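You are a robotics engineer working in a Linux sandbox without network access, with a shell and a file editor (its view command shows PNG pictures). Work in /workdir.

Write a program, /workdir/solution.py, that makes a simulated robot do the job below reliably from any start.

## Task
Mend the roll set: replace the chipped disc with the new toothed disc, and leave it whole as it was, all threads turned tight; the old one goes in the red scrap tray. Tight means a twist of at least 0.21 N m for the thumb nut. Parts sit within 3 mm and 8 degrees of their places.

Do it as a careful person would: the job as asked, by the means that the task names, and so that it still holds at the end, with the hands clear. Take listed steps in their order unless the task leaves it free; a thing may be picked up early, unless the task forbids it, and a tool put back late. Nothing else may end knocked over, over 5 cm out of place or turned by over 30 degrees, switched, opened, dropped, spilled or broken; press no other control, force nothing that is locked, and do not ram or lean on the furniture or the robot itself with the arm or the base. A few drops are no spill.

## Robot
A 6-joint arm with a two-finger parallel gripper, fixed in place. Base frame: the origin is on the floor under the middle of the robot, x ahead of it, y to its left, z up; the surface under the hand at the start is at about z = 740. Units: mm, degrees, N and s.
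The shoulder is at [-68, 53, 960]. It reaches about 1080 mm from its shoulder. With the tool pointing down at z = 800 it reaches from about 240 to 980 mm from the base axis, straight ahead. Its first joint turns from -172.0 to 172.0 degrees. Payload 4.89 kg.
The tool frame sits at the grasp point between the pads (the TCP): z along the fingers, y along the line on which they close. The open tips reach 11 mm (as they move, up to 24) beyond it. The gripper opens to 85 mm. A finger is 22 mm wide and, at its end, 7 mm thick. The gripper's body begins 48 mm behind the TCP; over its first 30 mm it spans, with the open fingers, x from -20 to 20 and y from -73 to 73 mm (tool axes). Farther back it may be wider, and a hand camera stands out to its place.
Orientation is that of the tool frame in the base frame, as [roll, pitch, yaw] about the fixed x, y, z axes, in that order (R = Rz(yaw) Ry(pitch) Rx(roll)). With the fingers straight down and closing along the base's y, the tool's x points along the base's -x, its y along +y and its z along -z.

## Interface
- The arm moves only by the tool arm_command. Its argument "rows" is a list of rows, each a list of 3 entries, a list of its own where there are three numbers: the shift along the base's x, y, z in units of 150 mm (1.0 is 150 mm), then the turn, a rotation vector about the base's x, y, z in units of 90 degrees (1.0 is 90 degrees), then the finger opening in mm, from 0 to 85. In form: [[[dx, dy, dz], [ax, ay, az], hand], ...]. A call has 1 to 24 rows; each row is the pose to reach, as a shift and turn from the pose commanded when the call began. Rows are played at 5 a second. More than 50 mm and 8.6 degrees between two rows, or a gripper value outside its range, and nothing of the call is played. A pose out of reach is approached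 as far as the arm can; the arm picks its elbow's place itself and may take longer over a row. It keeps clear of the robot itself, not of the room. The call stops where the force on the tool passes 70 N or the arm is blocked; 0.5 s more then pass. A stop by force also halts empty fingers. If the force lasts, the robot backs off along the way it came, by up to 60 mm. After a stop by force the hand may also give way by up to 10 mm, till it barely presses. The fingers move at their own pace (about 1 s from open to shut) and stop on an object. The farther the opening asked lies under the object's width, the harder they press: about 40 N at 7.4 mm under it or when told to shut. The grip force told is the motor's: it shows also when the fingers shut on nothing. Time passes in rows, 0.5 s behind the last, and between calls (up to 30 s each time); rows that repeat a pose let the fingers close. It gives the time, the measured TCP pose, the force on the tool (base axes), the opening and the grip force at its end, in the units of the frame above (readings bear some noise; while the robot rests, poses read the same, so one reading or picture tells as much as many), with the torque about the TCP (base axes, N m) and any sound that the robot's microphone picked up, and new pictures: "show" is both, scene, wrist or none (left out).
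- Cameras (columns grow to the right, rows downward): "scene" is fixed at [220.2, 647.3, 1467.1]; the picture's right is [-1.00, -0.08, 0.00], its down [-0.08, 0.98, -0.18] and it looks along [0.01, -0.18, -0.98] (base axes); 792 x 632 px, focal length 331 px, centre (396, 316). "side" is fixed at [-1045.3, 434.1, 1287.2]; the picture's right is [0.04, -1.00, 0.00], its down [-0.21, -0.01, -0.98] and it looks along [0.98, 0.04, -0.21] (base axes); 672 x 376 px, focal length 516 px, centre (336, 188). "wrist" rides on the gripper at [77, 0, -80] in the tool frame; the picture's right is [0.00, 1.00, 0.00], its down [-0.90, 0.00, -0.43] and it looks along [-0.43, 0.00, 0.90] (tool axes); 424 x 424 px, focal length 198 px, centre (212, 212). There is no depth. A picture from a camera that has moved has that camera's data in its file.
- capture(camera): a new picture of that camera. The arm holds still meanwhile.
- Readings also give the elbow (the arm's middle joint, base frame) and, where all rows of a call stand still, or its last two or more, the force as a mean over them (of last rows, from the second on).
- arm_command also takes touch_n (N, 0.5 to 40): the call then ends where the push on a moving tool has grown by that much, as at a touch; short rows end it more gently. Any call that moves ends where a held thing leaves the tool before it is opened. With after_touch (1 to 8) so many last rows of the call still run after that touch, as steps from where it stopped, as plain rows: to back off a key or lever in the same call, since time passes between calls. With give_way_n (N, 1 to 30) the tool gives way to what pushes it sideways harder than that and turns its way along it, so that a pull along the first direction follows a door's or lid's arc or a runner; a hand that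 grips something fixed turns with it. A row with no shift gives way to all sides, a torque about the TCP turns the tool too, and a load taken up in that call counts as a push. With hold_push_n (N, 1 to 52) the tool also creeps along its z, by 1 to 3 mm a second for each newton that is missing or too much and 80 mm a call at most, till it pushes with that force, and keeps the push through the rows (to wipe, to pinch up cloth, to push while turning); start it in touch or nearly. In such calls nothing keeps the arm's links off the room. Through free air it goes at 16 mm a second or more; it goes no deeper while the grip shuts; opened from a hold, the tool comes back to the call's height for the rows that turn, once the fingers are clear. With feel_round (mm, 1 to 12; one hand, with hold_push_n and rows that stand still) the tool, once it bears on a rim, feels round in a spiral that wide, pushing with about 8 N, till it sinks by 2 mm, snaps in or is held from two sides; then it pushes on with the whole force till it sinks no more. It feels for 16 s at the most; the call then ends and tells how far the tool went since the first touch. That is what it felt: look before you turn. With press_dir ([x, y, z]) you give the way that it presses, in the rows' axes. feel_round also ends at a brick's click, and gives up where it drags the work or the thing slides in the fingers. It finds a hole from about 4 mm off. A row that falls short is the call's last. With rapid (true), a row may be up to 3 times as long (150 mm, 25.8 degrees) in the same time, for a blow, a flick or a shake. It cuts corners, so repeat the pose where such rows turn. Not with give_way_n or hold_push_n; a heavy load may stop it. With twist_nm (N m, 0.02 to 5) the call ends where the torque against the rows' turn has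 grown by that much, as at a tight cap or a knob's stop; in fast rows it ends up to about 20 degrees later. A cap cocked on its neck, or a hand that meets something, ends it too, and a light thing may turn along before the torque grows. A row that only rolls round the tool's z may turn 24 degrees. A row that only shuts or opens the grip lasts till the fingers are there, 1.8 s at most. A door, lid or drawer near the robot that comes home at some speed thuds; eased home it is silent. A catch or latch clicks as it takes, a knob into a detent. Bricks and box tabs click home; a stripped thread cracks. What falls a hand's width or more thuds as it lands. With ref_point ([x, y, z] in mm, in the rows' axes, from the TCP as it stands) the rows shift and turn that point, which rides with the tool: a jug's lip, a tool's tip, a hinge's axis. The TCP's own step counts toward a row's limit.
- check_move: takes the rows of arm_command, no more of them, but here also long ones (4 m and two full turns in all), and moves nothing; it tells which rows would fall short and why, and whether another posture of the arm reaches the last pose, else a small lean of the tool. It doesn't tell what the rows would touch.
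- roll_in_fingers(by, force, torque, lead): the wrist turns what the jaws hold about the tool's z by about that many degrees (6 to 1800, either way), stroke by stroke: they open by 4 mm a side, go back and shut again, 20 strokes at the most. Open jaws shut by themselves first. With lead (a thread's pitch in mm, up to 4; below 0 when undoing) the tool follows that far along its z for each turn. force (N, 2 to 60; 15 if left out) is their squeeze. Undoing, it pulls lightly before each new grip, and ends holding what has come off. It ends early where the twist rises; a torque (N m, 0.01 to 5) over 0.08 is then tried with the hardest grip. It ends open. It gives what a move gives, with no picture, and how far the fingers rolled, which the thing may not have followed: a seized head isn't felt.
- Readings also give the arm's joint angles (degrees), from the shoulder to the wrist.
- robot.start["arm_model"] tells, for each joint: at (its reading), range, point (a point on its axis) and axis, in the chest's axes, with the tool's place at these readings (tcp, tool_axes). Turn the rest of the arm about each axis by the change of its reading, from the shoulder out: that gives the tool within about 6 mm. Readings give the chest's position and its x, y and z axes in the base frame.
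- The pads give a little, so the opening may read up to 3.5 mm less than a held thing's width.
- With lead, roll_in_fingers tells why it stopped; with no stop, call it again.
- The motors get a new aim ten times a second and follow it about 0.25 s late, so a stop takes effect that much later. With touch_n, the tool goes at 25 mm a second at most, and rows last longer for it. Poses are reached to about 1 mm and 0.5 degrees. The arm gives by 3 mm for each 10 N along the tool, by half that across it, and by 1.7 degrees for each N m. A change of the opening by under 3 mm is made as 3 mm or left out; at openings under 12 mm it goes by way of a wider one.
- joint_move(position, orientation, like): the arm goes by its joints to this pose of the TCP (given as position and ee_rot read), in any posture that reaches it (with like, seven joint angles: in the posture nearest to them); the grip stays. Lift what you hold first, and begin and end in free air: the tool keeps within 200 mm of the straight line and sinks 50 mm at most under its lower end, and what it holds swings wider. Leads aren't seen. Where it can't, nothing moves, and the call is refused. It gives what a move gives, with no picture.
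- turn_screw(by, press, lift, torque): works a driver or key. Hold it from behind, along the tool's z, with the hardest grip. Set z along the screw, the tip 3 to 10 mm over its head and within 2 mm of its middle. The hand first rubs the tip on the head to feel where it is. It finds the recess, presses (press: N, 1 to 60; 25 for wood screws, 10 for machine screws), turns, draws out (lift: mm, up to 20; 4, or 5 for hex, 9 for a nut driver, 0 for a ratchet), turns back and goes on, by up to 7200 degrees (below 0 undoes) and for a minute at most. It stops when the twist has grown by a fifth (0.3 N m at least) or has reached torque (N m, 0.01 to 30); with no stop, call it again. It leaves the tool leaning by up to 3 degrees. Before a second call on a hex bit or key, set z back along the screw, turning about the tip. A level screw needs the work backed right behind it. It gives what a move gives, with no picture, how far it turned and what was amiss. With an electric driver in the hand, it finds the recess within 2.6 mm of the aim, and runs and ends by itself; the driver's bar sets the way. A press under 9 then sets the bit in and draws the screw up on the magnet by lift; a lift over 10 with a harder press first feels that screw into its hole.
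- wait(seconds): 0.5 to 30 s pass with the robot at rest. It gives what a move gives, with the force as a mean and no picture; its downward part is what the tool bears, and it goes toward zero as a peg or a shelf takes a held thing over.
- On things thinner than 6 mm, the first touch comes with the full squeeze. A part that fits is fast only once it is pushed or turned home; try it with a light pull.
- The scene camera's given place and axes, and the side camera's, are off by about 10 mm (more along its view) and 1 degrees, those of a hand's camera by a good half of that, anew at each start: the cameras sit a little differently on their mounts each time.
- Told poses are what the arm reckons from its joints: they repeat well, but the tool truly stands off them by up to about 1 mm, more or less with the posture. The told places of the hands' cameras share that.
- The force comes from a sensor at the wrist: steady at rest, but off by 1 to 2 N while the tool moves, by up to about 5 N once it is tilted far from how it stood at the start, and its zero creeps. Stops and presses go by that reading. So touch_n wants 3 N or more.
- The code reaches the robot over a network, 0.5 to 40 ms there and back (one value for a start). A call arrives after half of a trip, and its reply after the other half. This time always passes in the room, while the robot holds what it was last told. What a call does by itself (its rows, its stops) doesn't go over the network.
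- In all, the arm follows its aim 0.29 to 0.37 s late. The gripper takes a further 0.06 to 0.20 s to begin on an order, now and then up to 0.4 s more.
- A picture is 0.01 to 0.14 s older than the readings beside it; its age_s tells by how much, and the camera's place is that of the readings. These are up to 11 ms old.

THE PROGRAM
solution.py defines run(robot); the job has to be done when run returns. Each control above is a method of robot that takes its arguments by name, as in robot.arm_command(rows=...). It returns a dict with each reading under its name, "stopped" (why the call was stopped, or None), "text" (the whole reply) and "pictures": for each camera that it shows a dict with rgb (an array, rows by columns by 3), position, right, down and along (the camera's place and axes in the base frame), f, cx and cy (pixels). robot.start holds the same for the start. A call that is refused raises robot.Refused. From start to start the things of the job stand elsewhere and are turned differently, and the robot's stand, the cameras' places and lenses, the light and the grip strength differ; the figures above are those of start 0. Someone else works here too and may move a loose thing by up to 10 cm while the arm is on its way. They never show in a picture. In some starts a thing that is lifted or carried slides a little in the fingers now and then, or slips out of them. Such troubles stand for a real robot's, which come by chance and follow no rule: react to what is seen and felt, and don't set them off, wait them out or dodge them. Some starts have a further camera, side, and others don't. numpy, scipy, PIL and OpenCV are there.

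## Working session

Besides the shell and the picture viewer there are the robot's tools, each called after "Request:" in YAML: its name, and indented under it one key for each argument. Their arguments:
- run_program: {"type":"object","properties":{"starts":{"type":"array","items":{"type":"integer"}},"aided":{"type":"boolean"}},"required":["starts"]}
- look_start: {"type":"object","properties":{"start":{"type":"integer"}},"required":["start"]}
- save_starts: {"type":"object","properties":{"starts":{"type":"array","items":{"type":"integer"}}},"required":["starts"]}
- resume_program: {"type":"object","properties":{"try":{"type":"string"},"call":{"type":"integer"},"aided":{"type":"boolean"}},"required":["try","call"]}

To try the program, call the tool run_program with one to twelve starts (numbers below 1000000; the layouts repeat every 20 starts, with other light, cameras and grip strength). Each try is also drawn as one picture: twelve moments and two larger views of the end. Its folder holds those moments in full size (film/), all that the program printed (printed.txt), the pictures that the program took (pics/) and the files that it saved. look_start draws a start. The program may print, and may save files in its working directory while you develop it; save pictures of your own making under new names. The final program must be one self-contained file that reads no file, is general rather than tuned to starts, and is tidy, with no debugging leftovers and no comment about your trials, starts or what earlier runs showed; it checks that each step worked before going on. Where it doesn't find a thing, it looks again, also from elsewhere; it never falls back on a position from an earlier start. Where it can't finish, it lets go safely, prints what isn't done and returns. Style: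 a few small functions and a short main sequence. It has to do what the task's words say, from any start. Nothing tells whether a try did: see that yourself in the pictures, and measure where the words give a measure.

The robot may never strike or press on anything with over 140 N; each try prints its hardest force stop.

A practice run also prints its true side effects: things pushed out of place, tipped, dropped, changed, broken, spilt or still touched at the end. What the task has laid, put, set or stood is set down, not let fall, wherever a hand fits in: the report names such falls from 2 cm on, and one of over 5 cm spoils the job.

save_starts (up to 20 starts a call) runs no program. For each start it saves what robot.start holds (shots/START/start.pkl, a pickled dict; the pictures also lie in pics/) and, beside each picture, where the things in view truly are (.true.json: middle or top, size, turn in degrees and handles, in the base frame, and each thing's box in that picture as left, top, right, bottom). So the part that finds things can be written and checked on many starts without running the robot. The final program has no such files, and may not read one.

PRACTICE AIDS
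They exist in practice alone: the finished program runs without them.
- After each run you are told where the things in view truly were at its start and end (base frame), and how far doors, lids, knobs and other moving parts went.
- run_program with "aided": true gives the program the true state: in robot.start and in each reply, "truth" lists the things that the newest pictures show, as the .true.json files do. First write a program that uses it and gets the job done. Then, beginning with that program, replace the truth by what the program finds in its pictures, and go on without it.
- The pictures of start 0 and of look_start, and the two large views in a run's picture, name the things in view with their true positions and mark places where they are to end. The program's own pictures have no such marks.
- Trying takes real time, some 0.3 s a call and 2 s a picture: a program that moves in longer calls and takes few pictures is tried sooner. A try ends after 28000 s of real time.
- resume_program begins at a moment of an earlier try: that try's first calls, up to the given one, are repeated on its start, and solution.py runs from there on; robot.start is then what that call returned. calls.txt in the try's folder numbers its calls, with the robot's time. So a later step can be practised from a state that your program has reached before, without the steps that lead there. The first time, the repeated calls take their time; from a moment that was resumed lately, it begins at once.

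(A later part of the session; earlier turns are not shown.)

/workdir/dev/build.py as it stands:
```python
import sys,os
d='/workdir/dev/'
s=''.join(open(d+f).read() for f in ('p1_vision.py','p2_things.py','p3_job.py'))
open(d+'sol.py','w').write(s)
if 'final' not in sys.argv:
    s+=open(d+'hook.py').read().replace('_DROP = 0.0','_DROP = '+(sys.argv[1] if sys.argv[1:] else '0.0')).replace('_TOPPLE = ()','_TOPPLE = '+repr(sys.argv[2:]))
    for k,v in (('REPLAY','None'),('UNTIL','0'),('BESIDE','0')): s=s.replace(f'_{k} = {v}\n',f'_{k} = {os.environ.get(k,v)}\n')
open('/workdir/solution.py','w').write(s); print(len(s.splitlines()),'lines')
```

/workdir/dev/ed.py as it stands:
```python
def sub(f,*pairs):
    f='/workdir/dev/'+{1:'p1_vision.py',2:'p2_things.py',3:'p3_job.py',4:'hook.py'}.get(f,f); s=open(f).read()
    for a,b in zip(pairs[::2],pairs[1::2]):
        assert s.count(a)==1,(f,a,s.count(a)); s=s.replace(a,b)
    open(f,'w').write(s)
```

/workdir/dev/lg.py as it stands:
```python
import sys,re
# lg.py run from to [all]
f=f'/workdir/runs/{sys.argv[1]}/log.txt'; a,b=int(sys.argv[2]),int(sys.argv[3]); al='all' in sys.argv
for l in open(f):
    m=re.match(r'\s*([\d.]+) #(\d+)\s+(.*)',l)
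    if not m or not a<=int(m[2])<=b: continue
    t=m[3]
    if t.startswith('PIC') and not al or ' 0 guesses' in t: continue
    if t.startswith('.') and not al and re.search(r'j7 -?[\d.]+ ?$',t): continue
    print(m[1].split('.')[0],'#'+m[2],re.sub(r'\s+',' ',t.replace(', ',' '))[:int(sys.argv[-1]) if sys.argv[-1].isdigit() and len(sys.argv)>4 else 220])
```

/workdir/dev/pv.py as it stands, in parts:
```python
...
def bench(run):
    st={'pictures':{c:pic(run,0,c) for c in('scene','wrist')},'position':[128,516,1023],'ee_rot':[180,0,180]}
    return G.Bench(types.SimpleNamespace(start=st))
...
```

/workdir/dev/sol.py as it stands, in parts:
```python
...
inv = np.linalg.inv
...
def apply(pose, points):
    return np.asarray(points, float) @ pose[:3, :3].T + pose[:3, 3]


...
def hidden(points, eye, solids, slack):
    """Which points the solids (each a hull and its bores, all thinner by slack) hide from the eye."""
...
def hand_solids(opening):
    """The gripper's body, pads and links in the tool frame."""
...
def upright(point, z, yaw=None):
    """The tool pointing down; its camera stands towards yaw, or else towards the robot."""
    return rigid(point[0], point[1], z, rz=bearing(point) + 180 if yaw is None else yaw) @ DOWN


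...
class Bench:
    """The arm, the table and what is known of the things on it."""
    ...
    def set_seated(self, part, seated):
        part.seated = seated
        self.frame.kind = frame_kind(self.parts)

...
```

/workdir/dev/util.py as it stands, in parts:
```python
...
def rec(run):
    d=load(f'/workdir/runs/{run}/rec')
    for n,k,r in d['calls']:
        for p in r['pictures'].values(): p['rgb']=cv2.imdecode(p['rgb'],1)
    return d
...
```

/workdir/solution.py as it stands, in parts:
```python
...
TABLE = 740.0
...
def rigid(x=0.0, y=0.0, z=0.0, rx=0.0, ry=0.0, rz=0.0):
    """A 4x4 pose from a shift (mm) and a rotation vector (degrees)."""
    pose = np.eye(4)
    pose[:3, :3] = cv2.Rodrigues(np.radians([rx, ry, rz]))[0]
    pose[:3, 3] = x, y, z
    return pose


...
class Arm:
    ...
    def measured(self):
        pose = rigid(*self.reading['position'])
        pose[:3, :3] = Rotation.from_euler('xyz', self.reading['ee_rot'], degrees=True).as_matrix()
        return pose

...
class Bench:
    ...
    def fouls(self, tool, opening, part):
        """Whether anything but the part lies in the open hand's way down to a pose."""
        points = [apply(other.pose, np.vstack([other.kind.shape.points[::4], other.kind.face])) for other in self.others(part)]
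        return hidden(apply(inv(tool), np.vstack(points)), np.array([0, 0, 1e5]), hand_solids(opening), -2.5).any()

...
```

```bash
cd /workdir/dev; grep -n "SETBACK reach\|SETBACK pick_loose" ../runs/034_start606/log.txt | awk '{print $3}' | uniq | tr '\n' ' '; echo; n=$(grep "> transfer left thumb nut" ../runs/034_start606/log.txt | tail -1 | sed 's/.*#\([0-9]*\).*/\1/'); python3 lg.py 034_start606 $n $((n+24)) all 150 | grep -v "on_seat\|roll frame\|last moved" | cut -c1-170
```

```text
#36 #48 #60 #72 #84 #96 #108 #120 #132 #144 #156 #168 #180 #192 #313 #324 #335 !! 
934 #308 PIC 307
934 #308 > transfer left thumb nut
934 #308 > pick_loose left thumb nut
936 #309 . 8 [435.2 383.4 900.0] [179.8 0.1 -131.4] F [-0.3 -0.4 -0.3] T 0.01 w 41.3 0.0 j7 -17.6 
936 #310 PIC 309
936 #310 = sightings left thumb nut 1 guesses 0.51 [434.38 382.94 756. -12.64]
936 #310 = sightings left thumb nut 2 guesses 0.56 [434.33 382.9 756. -7.11]
936 #310 = sightings left thumb nut 1 guesses K1 0.67 [435.32 383.94 756. -7.17]
939 #311 . 1 [435.8 383.6 899.9] [179.8 -0.1 -127.2] F [-0.2 -1.1 -1.2] T 0.03 w 41.3 0.0 j7 -21.8 
944 #312 . 20 {'touch_n': 5} [435.1 383.8 820.9] [179.8 -0.2 -127.2] F [-0.2 -1.0 -0.4] T 0.03 w 41.3 0.0 j7 -21.7 
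945 #313 . 1 {'touch_n': 5} [435.1 383.8 819.1] [179.8 -0.2 -127.2] F [-0.7 -0.4 0.0] T 0.04 w 41.3 0.1 j7 -21.6 stopped in row 1: the force on the tool change
945 #313 !! SETBACK pick_loose the fingers met something on their way down
945 #313 !! SETBACK pick_loose the fingers met something on their way down
945 #313 > recover left thumb nut
946 #314 . 1 [435.1 383.8 819.1] [179.8 -0.1 -127.2] F [-1.0 -0.6 0.0] T 0.03 w 41.3 0.1 j7 -21.7 
948 #315 . 5 [435.0 383.7 899.9] [179.8 -0.1 -127.2] F [-0.5 -0.6 -1.6] T 0.0 w 41.3 0.1 j7 -21.7 
951 #316 . 13 [313.4 417.9 899.8] [-179.9 -0.2 -24.3] F [-0.2 -1.0 -0.9] T 0.03 w 41.3 0.1 j7 -112.8 
951 #317 PIC 316
952 #318 . 1 [313.7 417.7 899.8] [-179.9 -0.1 -24.4] F [-0.5 -1.0 -0.6] T 0.03 w 41.3 0.0 j7 -112.7 
952 #319 PIC 318
952 #319 > pick_loose left thumb nut
955 #320 . 13 [435.4 383.7 899.9] [179.9 0.1 -127.1] F [-0.9 -0.5 -0.4] T 0.02 w 41.3 0.0 j7 -21.8 
955 #321 PIC 320
955 #321 = sightings left thumb nut 1 guesses 0.44 [434.89 382.98 756. -5.76]
955 #321 = sightings left thumb nut 1 guesses 0.43 [434.9 382.97 756. -5.14]
955 #321 = sightings left thumb nut 1 guesses K1 0.63 [435.59 384.07 756. -7.08]
959 #322 . 1 [435.2 383.6 900.0] [-180.0 0.1 -127.0] F [-0.8 -0.8 -0.3] T 0.0 w 41.3 0.0 j7 -21.9 
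963 #323 . 20 {'touch_n': 5} [435.4 383.8 820.4] [-180.0 0.1 -127.0] F [-0.6 -0.9 0.0] T 0.03 w 41.3 0.1 j7 -21.9 
964 #324 . 1 {'touch_n': 5} [435.5 383.9 818.8] [-180.0 0.1 -127.0] F [-1.2 -1.0 1.0] T 0.04 w 41.3 0.0 j7 -21.9 stopped in row 1: the force on the tool change
964 #324 !! SETBACK pick_loose the fingers met something on their way down
964 #324 !! SETBACK pick_loose the fingers met something on their way down
964 #324 > recover left thumb nut
965 #325 . 1 [435.5 383.9 818.8] [-180.0 0.1 -127.0] F [-1.4 -0.4 0.5] T 0.03 w 41.3 0.0 j7 -21.9 
967 #326 . 5 [435.4 384.0 900.1] [-180.0 0.2 -127.0] F [-0.8 -0.8 -1.0] T 0.0 w 41.3 0.2 j7 -21.9 
970 #327 . 13 [313.4 417.5 900.1] [-180.0 -0.2 -24.6] F [-0.4 -0.8 -0.6] T 0.03 w 41.3 0.0 j7 -112.5 
970 #328 PIC 327
971 #329 . 1 [313.6 417.4 900.1] [-180.0 -0.1 -24.7] F [-0.6 -0.7 -0.5] T 0.03 w 41.3 0.1 j7 -112.5 
971 #330 PIC 329
971 #330 > pick_loose left thumb nut
975 #331 . 13 [435.9 384.3 900.5] [179.8 0.1 -126.9] F [-1.0 -0.6 -0.4] T -0.01 w 41.3 0.1 j7 -22.0 
975 #332 PIC 331
975 #332 = sightings left thumb nut 1 guesses 0.47 [435.33 382.87 756. -6.02]
975 #332 = sightings left thumb nut 1 guesses 0.48 [435.34 382.88 756. 8.1 ]
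975 #332 = sightings left thumb nut 1 guesses K1 0.66 [436.12 383.94 756. -11.36]
```

```bash
cd /workdir/dev; cat > t62.py <<'EOF'
from util import *
import sol as G, types
b=G.Bench(types.SimpleNamespace(start=rec('032_start606')['start']))
for p in [*b.covers,b.chipped]: b.set_seated(p,False)
P=np.vstack([b.frame.kind.shape.points[::4],b.frame.kind.face])
for yaw in range(0,180,10):
    tool=G.upright((48.5,19.2),16+25.5,yaw); q=G.apply(G.inv(tool),P); H=G.hand_solids(41.5); e=np.array([0,0,1e5])
    print(yaw,[int(G.hidden(q,e,H,-m).sum()) for m in (2.5,0)],'pads',[int(G.hidden(q,e,H[1::2],-m).sum()) for m in (2.5,0)])
EOF
python3 t62.py
```

```text
0 [1, 0] pads [0, 0]
10 [7, 0] pads [0, 0]
20 [19, 5] pads [2, 0]
30 [26, 10] pads [6, 1]
40 [27, 11] pads [9, 2]
50 [27, 11] pads [8, 2]
60 [27, 11] pads [8, 2]
70 [27, 11] pads [9, 2]
80 [34, 15] pads [13, 5]
90 [36, 12] pads [11, 2]
100 [34, 17] pads [14, 6]
110 [31, 19] pads [18, 9]
120 [32, 25] pads [22, 15]
130 [27, 16] pads [22, 9]
140 [24, 15] pads [19, 8]
150 [20, 11] pads [14, 7]
160 [13, 4] pads [9, 2]
170 [8, 2] pads [6, 2]
```

```bash
cd /workdir/dev; cat > e65.py <<'EOF'
from ed import sub
sub(3, '''    def fouls(self, tool, opening, part):
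        """Whether anything but the part lies in the open hand's way down to a pose."""''', '''    def in_the_way(self, tool, opening, part):
        """How many points of things other than the part lie in the open hand's way down to a pose."""''',
'hand_solids(opening), -2.5).any()', 'hand_solids(opening), -2.5).sum()',
'- 400 * bench.fouls(tool, kind.width + 12, part)', '- 300 * np.log1p(bench.in_the_way(tool, kind.width + 12, part))')
EOF
python3 e65.py; head -2 ../runs/034_start606/calls.txt; wc -l ../runs/034_start606/calls.txt; grep -n " 934\.[0-9] s" ../runs/034_start606/calls.txt; REPLAY="('032_start606',27)" UNTIL=150 python3 build.py; cat >> ../solution.py <<'EOF'
_work = work
def work(bench, steps):
    arm = bench.arm; arm.reading = arm.robot.wait(seconds=0.5); arm.aim = arm.measured()
    for p, pose in zip([*bench.covers, bench.chipped], [(133, 439, -12), (435, 384, 0), (442, 500, 0), (581, 199, -159), (541, 460, -136), (241, 511, -111), (728, 518, 0)]):
        bench.set_seated(p, False); p.pose = rigid(pose[0], pose[1], TABLE, rz=pose[2])
    nut = bench.covers[1]; nut.dropped = True
    _work(bench, [(nut, park)])
EOF
```

```text
1 4.0 s arm_command
2 4.1 s capture
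566 ../runs/034_start606/calls.txt
412:412 934.0 s arm_command
413:413 934.0 s capture
1375 lines
```

Request:
resume_program:
  try: "034_start606"
  call: 413

```text
start 606: the program ran to its end; ended at 1188 s after 124 calls; force stops 0; side effects: rolls chipped was dropped, not set down; chipped disc was let fall 10 cm into its place; picture: runs/035_start606/film.png
truly, at the start (base frame, mm): roll frame middle [384.0, 387.0, 792.0], turned -25.0 degrees; drive gear middle [366.0, 395.0, 761.0], turned -25.0 degrees; drive gear middle [402.0, 378.0, 761.0], turned -15.0 degrees; toothed disc middle [366.0, 395.0, 771.0], turned -25.0 degrees; toothed disc middle [275.0, 656.0, 745.0], turned 87.0 degrees; toothed disc middle [366.0, 395.0, 791.0], turned -25.0 degrees; bearing plate middle [384.0, 387.0, 810.0], turned -25.0 degrees; hand crank middle [354.0, 370.0, 842.0], turned -25.0 degrees; thumb nut middle [315.0, 419.0, 814.0], turned -25.0 degrees; thumb nut middle [453.0, 355.0, 814.0], turned -25.0 degrees; chipped disc middle [402.0, 378.0, 781.0], turned -15.0 degrees; red scrap tray top [728.0, 518.0, 744.0], turned -48.0 degrees
truly, at the end (base frame, mm): roll frame middle [384.0, 387.0, 792.0], turned -25.0 degrees; drive gear middle [402.0, 378.0, 761.0], turned -16.0 degrees; toothed disc middle [366.0, 395.0, 771.0], turned -25.0 degrees; spacing collar middle [402.0, 378.0, 771.0], turned -16.0 degrees; spacing collar middle [366.0, 395.0, 781.0], turned -25.0 degrees; toothed disc middle [275.0, 656.0, 745.0], turned 87.0 degrees; toothed disc middle [542.0, 461.0, 745.0], turned -136.0 degrees; spacing collar middle [241.0, 511.0, 745.0], turned -111.0 degrees; bearing plate middle [581.0, 199.0, 753.0],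 turned -159.0 degrees; hand crank middle [156.0, 434.0, 760.0], turned -12.0 degrees; thumb nut middle [88.0, 721.0, 747.0], turned 166.0 degrees; thumb nut middle [442.0, 500.0, 747.0], turned -81.0 degrees; chipped disc middle [513.0, 412.0, 745.0], turned -28.0 degrees; red scrap tray top [728.0, 518.0, 744.0], turned -48.0 degrees; leaflet middle [537.0, 769.0, 873.0], turned -43.0 degrees
left thumb nut: the fingers met something on their way down; trying again
left thumb nut: the fingers met something on their way down; trying again
left thumb nut: the fingers met something on their way down; trying again
left thumb nut: the fingers met something on their way down; trying again
cut off
end t 1187.8 cpu 117
```

```bash
cd /workdir/dev; python3 lg.py 035_start606 28 152 all 130 | grep "touch_n\|SETBACK pick\|^[0-9]* #[0-9]* > \(st\|park\)\|= pick" | uniq | cut -c1-150 | head -40
```

```text
974 #32 . 20 {'touch_n': 5} [436.0 384.0 820.8] [179.8 0.1 -30.6] F [-0.9 -0.8 -0.2] T 0.04 w 41.3 0.1 j7 -118.3 
975 #33 . 1 {'touch_n': 5} [436.0 384.2 816.6] [179.8 0.1 -30.6] F [-0.8 -0.3 -0.4] T 0.03 w 41.3 0.0 j7 -118.3 
984 #36 . 9 {'touch_n': 5} [436.1 384.3 787.7] [179.8 0.1 -32.8] F [-1.2 -0.6 0.7] T 0.0 w 41.3 0.6 j7 -116.0 stopped in row 9: the force 
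984 #36 !! SETBACK pick_loose the fingers met something on their way down
1000 #46 . 20 {'touch_n': 5} [435.5 383.4 820.3] [179.8 0.1 -34.6] F [-0.3 -0.7 -0.4] T 0.01 w 41.3 0.2 j7 -114.3 
1001 #47 . 1 {'touch_n': 5} [435.5 383.4 816.2] [179.8 0.1 -34.6] F [-1.1 -0.4 -0.2] T 0.04 w 41.3 0.0 j7 -114.3 
1009 #50 . 9 {'touch_n': 5} [435.9 383.9 797.7] [179.7 0.1 -36.1] F [-0.7 -0.7 0.5] T 0.02 w 41.3 0.7 j7 -112.8 stopped in row 7: the force
1009 #50 !! SETBACK pick_loose the fingers met something on their way down
1024 #60 . 20 {'touch_n': 5} [434.9 384.0 820.3] [-179.8 0.2 -31.9] F [-0.4 -0.7 0.1] T 0.02 w 41.3 0.0 j7 -117.0 
1024 #61 . 1 {'touch_n': 5} [434.9 384.2 816.8] [-179.8 0.2 -31.9] F [-0.7 -0.7 -0.8] T 0.03 w 41.3 0.0 j7 -117.0 
1033 #64 . 9 {'touch_n': 5} [435.4 384.4 787.8] [179.7 -0.1 -31.4] F [-1.3 -1.3 0.0] T 0.03 w 41.3 0.4 j7 -117.3 stopped in row 9: the forc
1033 #64 !! SETBACK pick_loose the fingers met something on their way down
1050 #74 . 20 {'touch_n': 5} [435.3 384.3 820.3] [179.8 -0.1 -29.8] F [-0.1 -1.2 -0.4] T 0.02 w 41.3 0.1 j7 -119.0 
1050 #75 . 1 {'touch_n': 5} [435.5 384.2 816.3] [179.8 0.0 -29.8] F [-0.5 -1.0 -0.3] T 0.01 w 41.3 0.2 j7 -119.0 
1059 #78 . 9 {'touch_n': 5} [435.9 384.4 787.9] [179.8 0.0 -25.1] F [-1.2 -1.2 0.1] T 0.03 w 41.3 0.3 j7 -123.6 stopped in row 9: the force
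1059 #78 !! SETBACK pick_loose the fingers met something on their way down
1073 #88 . 20 {'touch_n': 5} [436.1 383.6 820.8] [179.9 0.1 -20.3] F [-0.5 -0.4 -0.6] T 0.02 w 41.3 0.0 j7 -128.6 
1074 #89 . 1 {'touch_n': 5} [436.0 384.1 816.5] [179.9 0.1 -20.3] F [-1.1 -1.1 -0.6] T 0.01 w 41.3 0.1 j7 -128.6 
1083 #92 . 9 {'touch_n': 5} [435.4 384.5 781.1] [179.9 0.1 -17.7] F [-0.7 -0.6 -0.4] T 0.02 w 41.3 0.0 j7 -131.0 
1085 #94 = pick_loose left thumb nut hold [ -0.13 -0.1 -25. 0.1 -0.16 30.13] moved [0.15 0.03 0. 0. 0. 4.34] q 0.62
1085 #94 > stand_up left thumb nut
1096 #99 . 10 {'touch_n': 4} [60.3 719.5 765.0] [180.0 0.0 -29.9] F [-0.5 -0.8 -0.1] T 0.01 w 29.7 40.6 j7 -70.9 stopped in row 9: the forc
1108 #107 . 11 {'touch_n': 5} [68.6 719.4 767.5] [-179.8 30.1 -1.3] F [0.9 -2.2 -0.6] T -0.11 w 40.2 0.0 j7 -112.3 
1117 #111 . 19 {'touch_n': 4} [69.1 719.9 763.3] [179.8 -59.9 -1.4] F [-4.9 2.0 -0.2] T -0.23 w 29.0 37.4 j7 -76.8 stopped in row 14: the fo
1137 #120 . 20 {'touch_n': 5} [96.0 717.4 820.5] [179.8 -0.1 -0.6] F [-0.7 -1.0 -0.5] T 0.0 w 39.9 0.1 j7 -103.0 
1138 #121 . 5 {'touch_n': 5} [96.2 717.9 800.4] [179.8 0.0 -0.6] F [-0.8 -0.7 -0.6] T 0.04 w 39.9 0.0 j7 -103.0 
1142 #124 . 9 {'touch_n': 5} [95.1 718.5 765.7] [-179.6 0.0 -1.1] F [-0.3 -0.6 -0.8] T 0.02 w 39.9 0.1 j7 -102.5 
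1144 #126 = pick_loose left thumb nut hold [ 0.31 -0.3 -25.7 0.15 0.03 -0.04] moved [ 0.68 0.46 0. 0. 0. -1.1 ] q 0.46
1144 #126 > stand_up left thumb nut
1149 #130 . 10 {'touch_n': 4} [59.3 720.0 765.8] [179.9 -0.1 -0.1] F [-0.5 -0.7 -0.5] T 0.02 w 28.7 37.1 j7 -100.5 stopped in row 9: the for
1160 #138 . 10 {'touch_n': 5} [70.6 720.0 768.5] [179.9 30.0 0.5] F [1.2 -2.4 -0.2] T -0.1 w 40.9 0.1 j7 -114.4 
1169 #142 . 19 {'touch_n': 4} [71.2 720.6 763.9] [179.9 -59.8 0.6] F [-4.0 1.6 0.1] T -0.23 w 28.7 35.7 j7 -81.0 stopped in row 14: the forc
1187 #151 . 20 {'touch_n': 5} [86.1 719.9 820.3] [-179.9 0.2 -92.7] F [-0.6 -0.8 -0.5] T 0.02 w 39.9 0.0 j7 -10.0 
```

```bash
cd /workdir/dev; BESIDE=1 UNTIL=260 python3 build.py
```

```text
1375 lines
```

Request:
run_program:
  starts: [603,604,605,607]

```text
start 603: the program ran to its end; ended at 603 s after 261 calls; force stops 0; side effects: none; picture: runs/036_start603/film.png
truly, at the start (base frame, mm): roll frame middle [527.0, 541.0, 792.0], turned -9.0 degrees; drive gear middle [507.0, 544.0, 761.0], turned -9.0 degrees; toothed disc middle [507.0, 544.0, 771.0], turned -9.0 degrees; toothed disc middle [345.0, 514.0, 745.0], turned 152.0 degrees; toothed disc middle [507.0, 544.0, 791.0], turned -9.0 degrees; bearing plate middle [527.0, 541.0, 810.0], turned -9.0 degrees; hand crank middle [503.0, 517.0, 842.0], turned -8.0 degrees; thumb nut middle [452.0, 553.0, 814.0], turned -9.0 degrees; thumb nut middle [602.0, 530.0, 814.0], turned -9.0 degrees; chipped disc middle [547.0, 539.0, 781.0], turned 1.0 degrees; red scrap tray top [666.0, 373.0, 744.0], turned -12.0 degrees; scrap tray middle [666.0, 373.0, 752.0], turned -12.0 degrees
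truly, at the end (base frame, mm): roll frame middle [527.0, 542.0, 792.0], turned -9.0 degrees; drive gear middle [507.0, 544.0, 761.0], turned -8.0 degrees; drive gear middle [547.0, 539.0, 761.0], turned 1.0 degrees; toothed disc middle [507.0, 544.0, 771.0], turned -8.0 degrees; spacing collar middle [507.0, 544.0, 781.0], turned -8.0 degrees; toothed disc middle [345.0, 514.0, 745.0], turned 152.0 degrees; toothed disc middle [520.0, 279.0, 745.0], turned -149.0 degrees; spacing collar middle [547.0, 539.0, 791.0], turned 2.0 degrees; bearing plate middle [171.0, 450.0, 753.0], turned 76.0 degrees; hand crank middle [441.0, 352.0, 760.0], turned -47.0 degrees; thumb nut middle [361.0, 410.0, 747.0], turned -78.0 degrees; thumb nut middle [481.0, 679.0, 747.0], turned -65.0 degrees; chipped disc middle [547.0, 539.0, 781.0], turned 2.0 degrees; red scrap tray top [666.0, 373.0, 744.0], turned -12.0 degrees; scrap tray middle [666.0, 373.0, 752.0], turned -12.0 degrees; leaflet middle [610.0, 796.0, 873.0], turned -41.0 degrees
hand crank: it slipped from the fingers; trying again
hand crank: it is no longer where it was; trying again
bearing plate: it slipped from the fingers; trying again
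cut off
end t 603.4 cpu 160

start 604: the program ran to its end; ended at 568 s after 261 calls; force stops 0; side effects: none; picture: runs/036_start604/film.png
truly, at the start (base frame, mm): roll frame middle [502.0, 648.0, 792.0], turned -42.0 degrees; drive gear middle [487.0, 661.0, 761.0], turned -42.0 degrees; drive gear middle [517.0, 635.0, 761.0], turned -32.0 degrees; toothed disc middle [487.0, 661.0, 771.0], turned -42.0 degrees; toothed disc middle [354.0, 563.0, 745.0], turned 69.0 degrees; toothed disc middle [487.0, 661.0, 791.0], turned -42.0 degrees; bearing plate middle [502.0, 648.0, 810.0], turned -42.0 degrees; hand crank middle [469.0, 641.0, 842.0], turned -42.0 degrees; thumb nut middle [445.0, 699.0, 814.0], turned -42.0 degrees; thumb nut middle [559.0, 598.0, 814.0], turned -42.0 degrees; chipped disc middle [517.0, 635.0, 781.0], turned -32.0 degrees; red scrap tray top [597.0, 454.0, 744.0], turned -40.0 degrees
truly, at the end (base frame, mm): roll frame middle [502.0, 648.0, 792.0], turned -42.0 degrees; drive gear middle [487.0, 662.0, 761.0], turned -42.0 degrees; drive gear middle [517.0, 635.0, 761.0], turned -32.0 degrees; toothed disc middle [487.0, 662.0, 771.0], turned -42.0 degrees; spacing collar middle [487.0, 662.0, 781.0], turned -42.0 degrees; toothed disc middle [354.0, 563.0, 745.0], turned 69.0 degrees; toothed disc middle [480.0, 370.0, 745.0], turned -139.0 degrees; spacing collar middle [370.0, 460.0, 745.0], turned -124.0 degrees; bearing plate middle [140.0, 710.0, 753.0], turned -96.0 degrees; hand crank middle [193.0, 514.0, 760.0], turned -14.0 degrees; thumb nut middle [449.0, 520.0, 747.0], turned -120.0 degrees; thumb nut middle [320.0, 710.0, 747.0], turned -95.0 degrees; chipped disc middle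 [517.0, 635.0, 781.0], turned -32.0 degrees; red scrap tray top [597.0, 454.0, 744.0], turned -40.0 degrees; scrap tray middle [597.0, 454.0, 752.0], turned -40.0 degrees; leaflet middle [694.0, 848.0, 873.0], turned -41.0 degrees
hand crank: it slipped from the fingers; trying again
bearing plate: it slipped from the fingers; trying again
cut off
end t 568.3 cpu 128

start 605: the program ran to its end; ended at 539 s after 261 calls; force stops 0; side effects: none; picture: runs/036_start605/film.png
truly, at the start (base frame, mm): roll frame middle [427.0, 606.0, 792.0], turned -77.0 degrees; drive gear middle [423.0, 626.0, 761.0], turned -77.0 degrees; drive gear middle [432.0, 587.0, 761.0], turned -67.0 degrees; toothed disc middle [423.0, 626.0, 771.0], turned -77.0 degrees; toothed disc middle [239.0, 585.0, 745.0], turned 96.0 degrees; toothed disc middle [423.0, 626.0, 791.0], turned -77.0 degrees; bearing plate middle [427.0, 606.0, 810.0], turned -77.0 degrees; hand crank middle [396.0, 619.0, 842.0], turned -77.0 degrees; thumb nut middle [410.0, 680.0, 814.0], turned -77.0 degrees; thumb nut middle [445.0, 532.0, 814.0], turned -77.0 degrees; chipped disc middle [432.0, 587.0, 781.0], turned -67.0 degrees; red scrap tray top [605.0, 473.0, 744.0], turned -36.0 degrees
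truly, at the end (base frame, mm): roll frame middle [428.0, 606.0, 792.0], turned -77.0 degrees; drive gear middle [423.0, 626.0, 761.0], turned -77.0 degrees; drive gear middle [432.0, 587.0, 761.0], turned -67.0 degrees; toothed disc middle [423.0, 626.0, 771.0], turned -77.0 degrees; spacing collar middle [423.0, 626.0, 781.0], turned -77.0 degrees; toothed disc middle [239.0, 585.0, 745.0], turned 96.0 degrees; toothed disc middle [419.0, 410.0, 745.0], turned -136.0 degrees; spacing collar middle [432.0, 587.0, 791.0], turned -67.0 degrees; bearing plate middle [100.0, 460.0, 753.0], turned 85.0 degrees; hand crank middle [277.0, 406.0, 760.0], turned -29.0 degrees; thumb nut middle [320.0, 520.0, 747.0], turned -145.0 degrees; thumb nut middle [390.0, 301.0, 747.0], turned -156.0 degrees; chipped disc middle [432.0, 587.0, 781.0], turned -67.0 degrees; red scrap tray top [605.0, 473.0, 744.0], turned -36.0 degrees; scrap tray middle [605.0, 473.0, 752.0], turned -36.0 degrees; leaflet middle [593.0, 761.0, 873.0], turned -47.0 degrees
hand crank: it slipped from the fingers; trying again
bearing plate: it slipped from the fingers; trying again
bearing plate: it is no longer where it was; trying again
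cut off
end t 539.3 cpu 103

start 607: the program ran to its end; ended at 558 s after 261 calls; force stops 0; side effects: none; picture: runs/036_start607/film.png
truly, at the start (base frame, mm): roll frame middle [509.0, 599.0, 792.0], turned -85.0 degrees; drive gear middle [507.0, 619.0, 761.0], turned -85.0 degrees; drive gear middle [510.0, 580.0, 761.0], turned -75.0 degrees; toothed disc middle [507.0, 619.0, 771.0], turned -85.0 degrees; spacing collar middle [510.0, 580.0, 771.0], turned -75.0 degrees; spacing collar middle [507.0, 619.0, 781.0], turned -85.0 degrees; toothed disc middle [351.0, 457.0, 745.0], turned -60.0 degrees; toothed disc middle [507.0, 619.0, 791.0], turned -85.0 degrees; spacing collar middle [510.0, 579.0, 791.0], turned -75.0 degrees; bearing plate middle [509.0, 599.0, 810.0], turned -85.0 degrees; hand crank middle [480.0, 617.0, 842.0], turned -85.0 degrees; thumb nut middle [503.0, 675.0, 814.0], turned -85.0 degrees; thumb nut middle [515.0, 524.0, 814.0], turned -85.0 degrees; chipped disc middle [510.0, 579.0, 781.0], turned -75.0 degrees; red scrap tray top [629.0, 388.0, 744.0], turned -48.0 degrees; scrap tray middle [629.0, 388.0, 752.0], turned -48.0 degrees
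truly, at the end (base frame, mm): roll frame middle [509.0, 599.0, 792.0], turned -85.0 degrees; drive gear middle [507.0, 619.0, 761.0], turned -85.0 degrees; drive gear middle [511.0, 580.0, 761.0], turned -75.0 degrees; toothed disc middle [507.0, 619.0, 771.0], turned -85.0 degrees; spacing collar middle [511.0, 580.0, 771.0], turned -75.0 degrees; spacing collar middle [507.0, 619.0, 781.0], turned -85.0 degrees; toothed disc middle [351.0, 457.0, 745.0], turned -60.0 degrees; toothed disc middle [507.0, 619.0, 791.0], turned -85.0 degrees; spacing collar middle [511.0, 579.0, 791.0], turned -75.0 degrees; bearing plate middle [150.0, 650.0, 753.0], turned -98.0 degrees; hand crank middle [318.0, 596.0, 760.0], turned -25.0 degrees; thumb nut middle [450.0, 420.0, 747.0], turned -41.0 degrees; thumb nut middle [229.0, 489.0, 747.0], turned -133.0 degrees; chipped disc middle [511.0, 579.0, 781.0], turned -75.0 degrees; red scrap tray top [629.0, 388.0, 744.0], turned -48.0 degrees
hand crank: it slipped from the fingers; trying again
left thumb nut: it slipped from the fingers; trying again
bearing plate: it slipped from the fingers; trying again
bearing plate: it is no longer where it was; trying again
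cut off
end t 557.9 cpu 121
```

```bash
cd /workdir/dev; python3 build.py 0.014
```

```text
1375 lines
```

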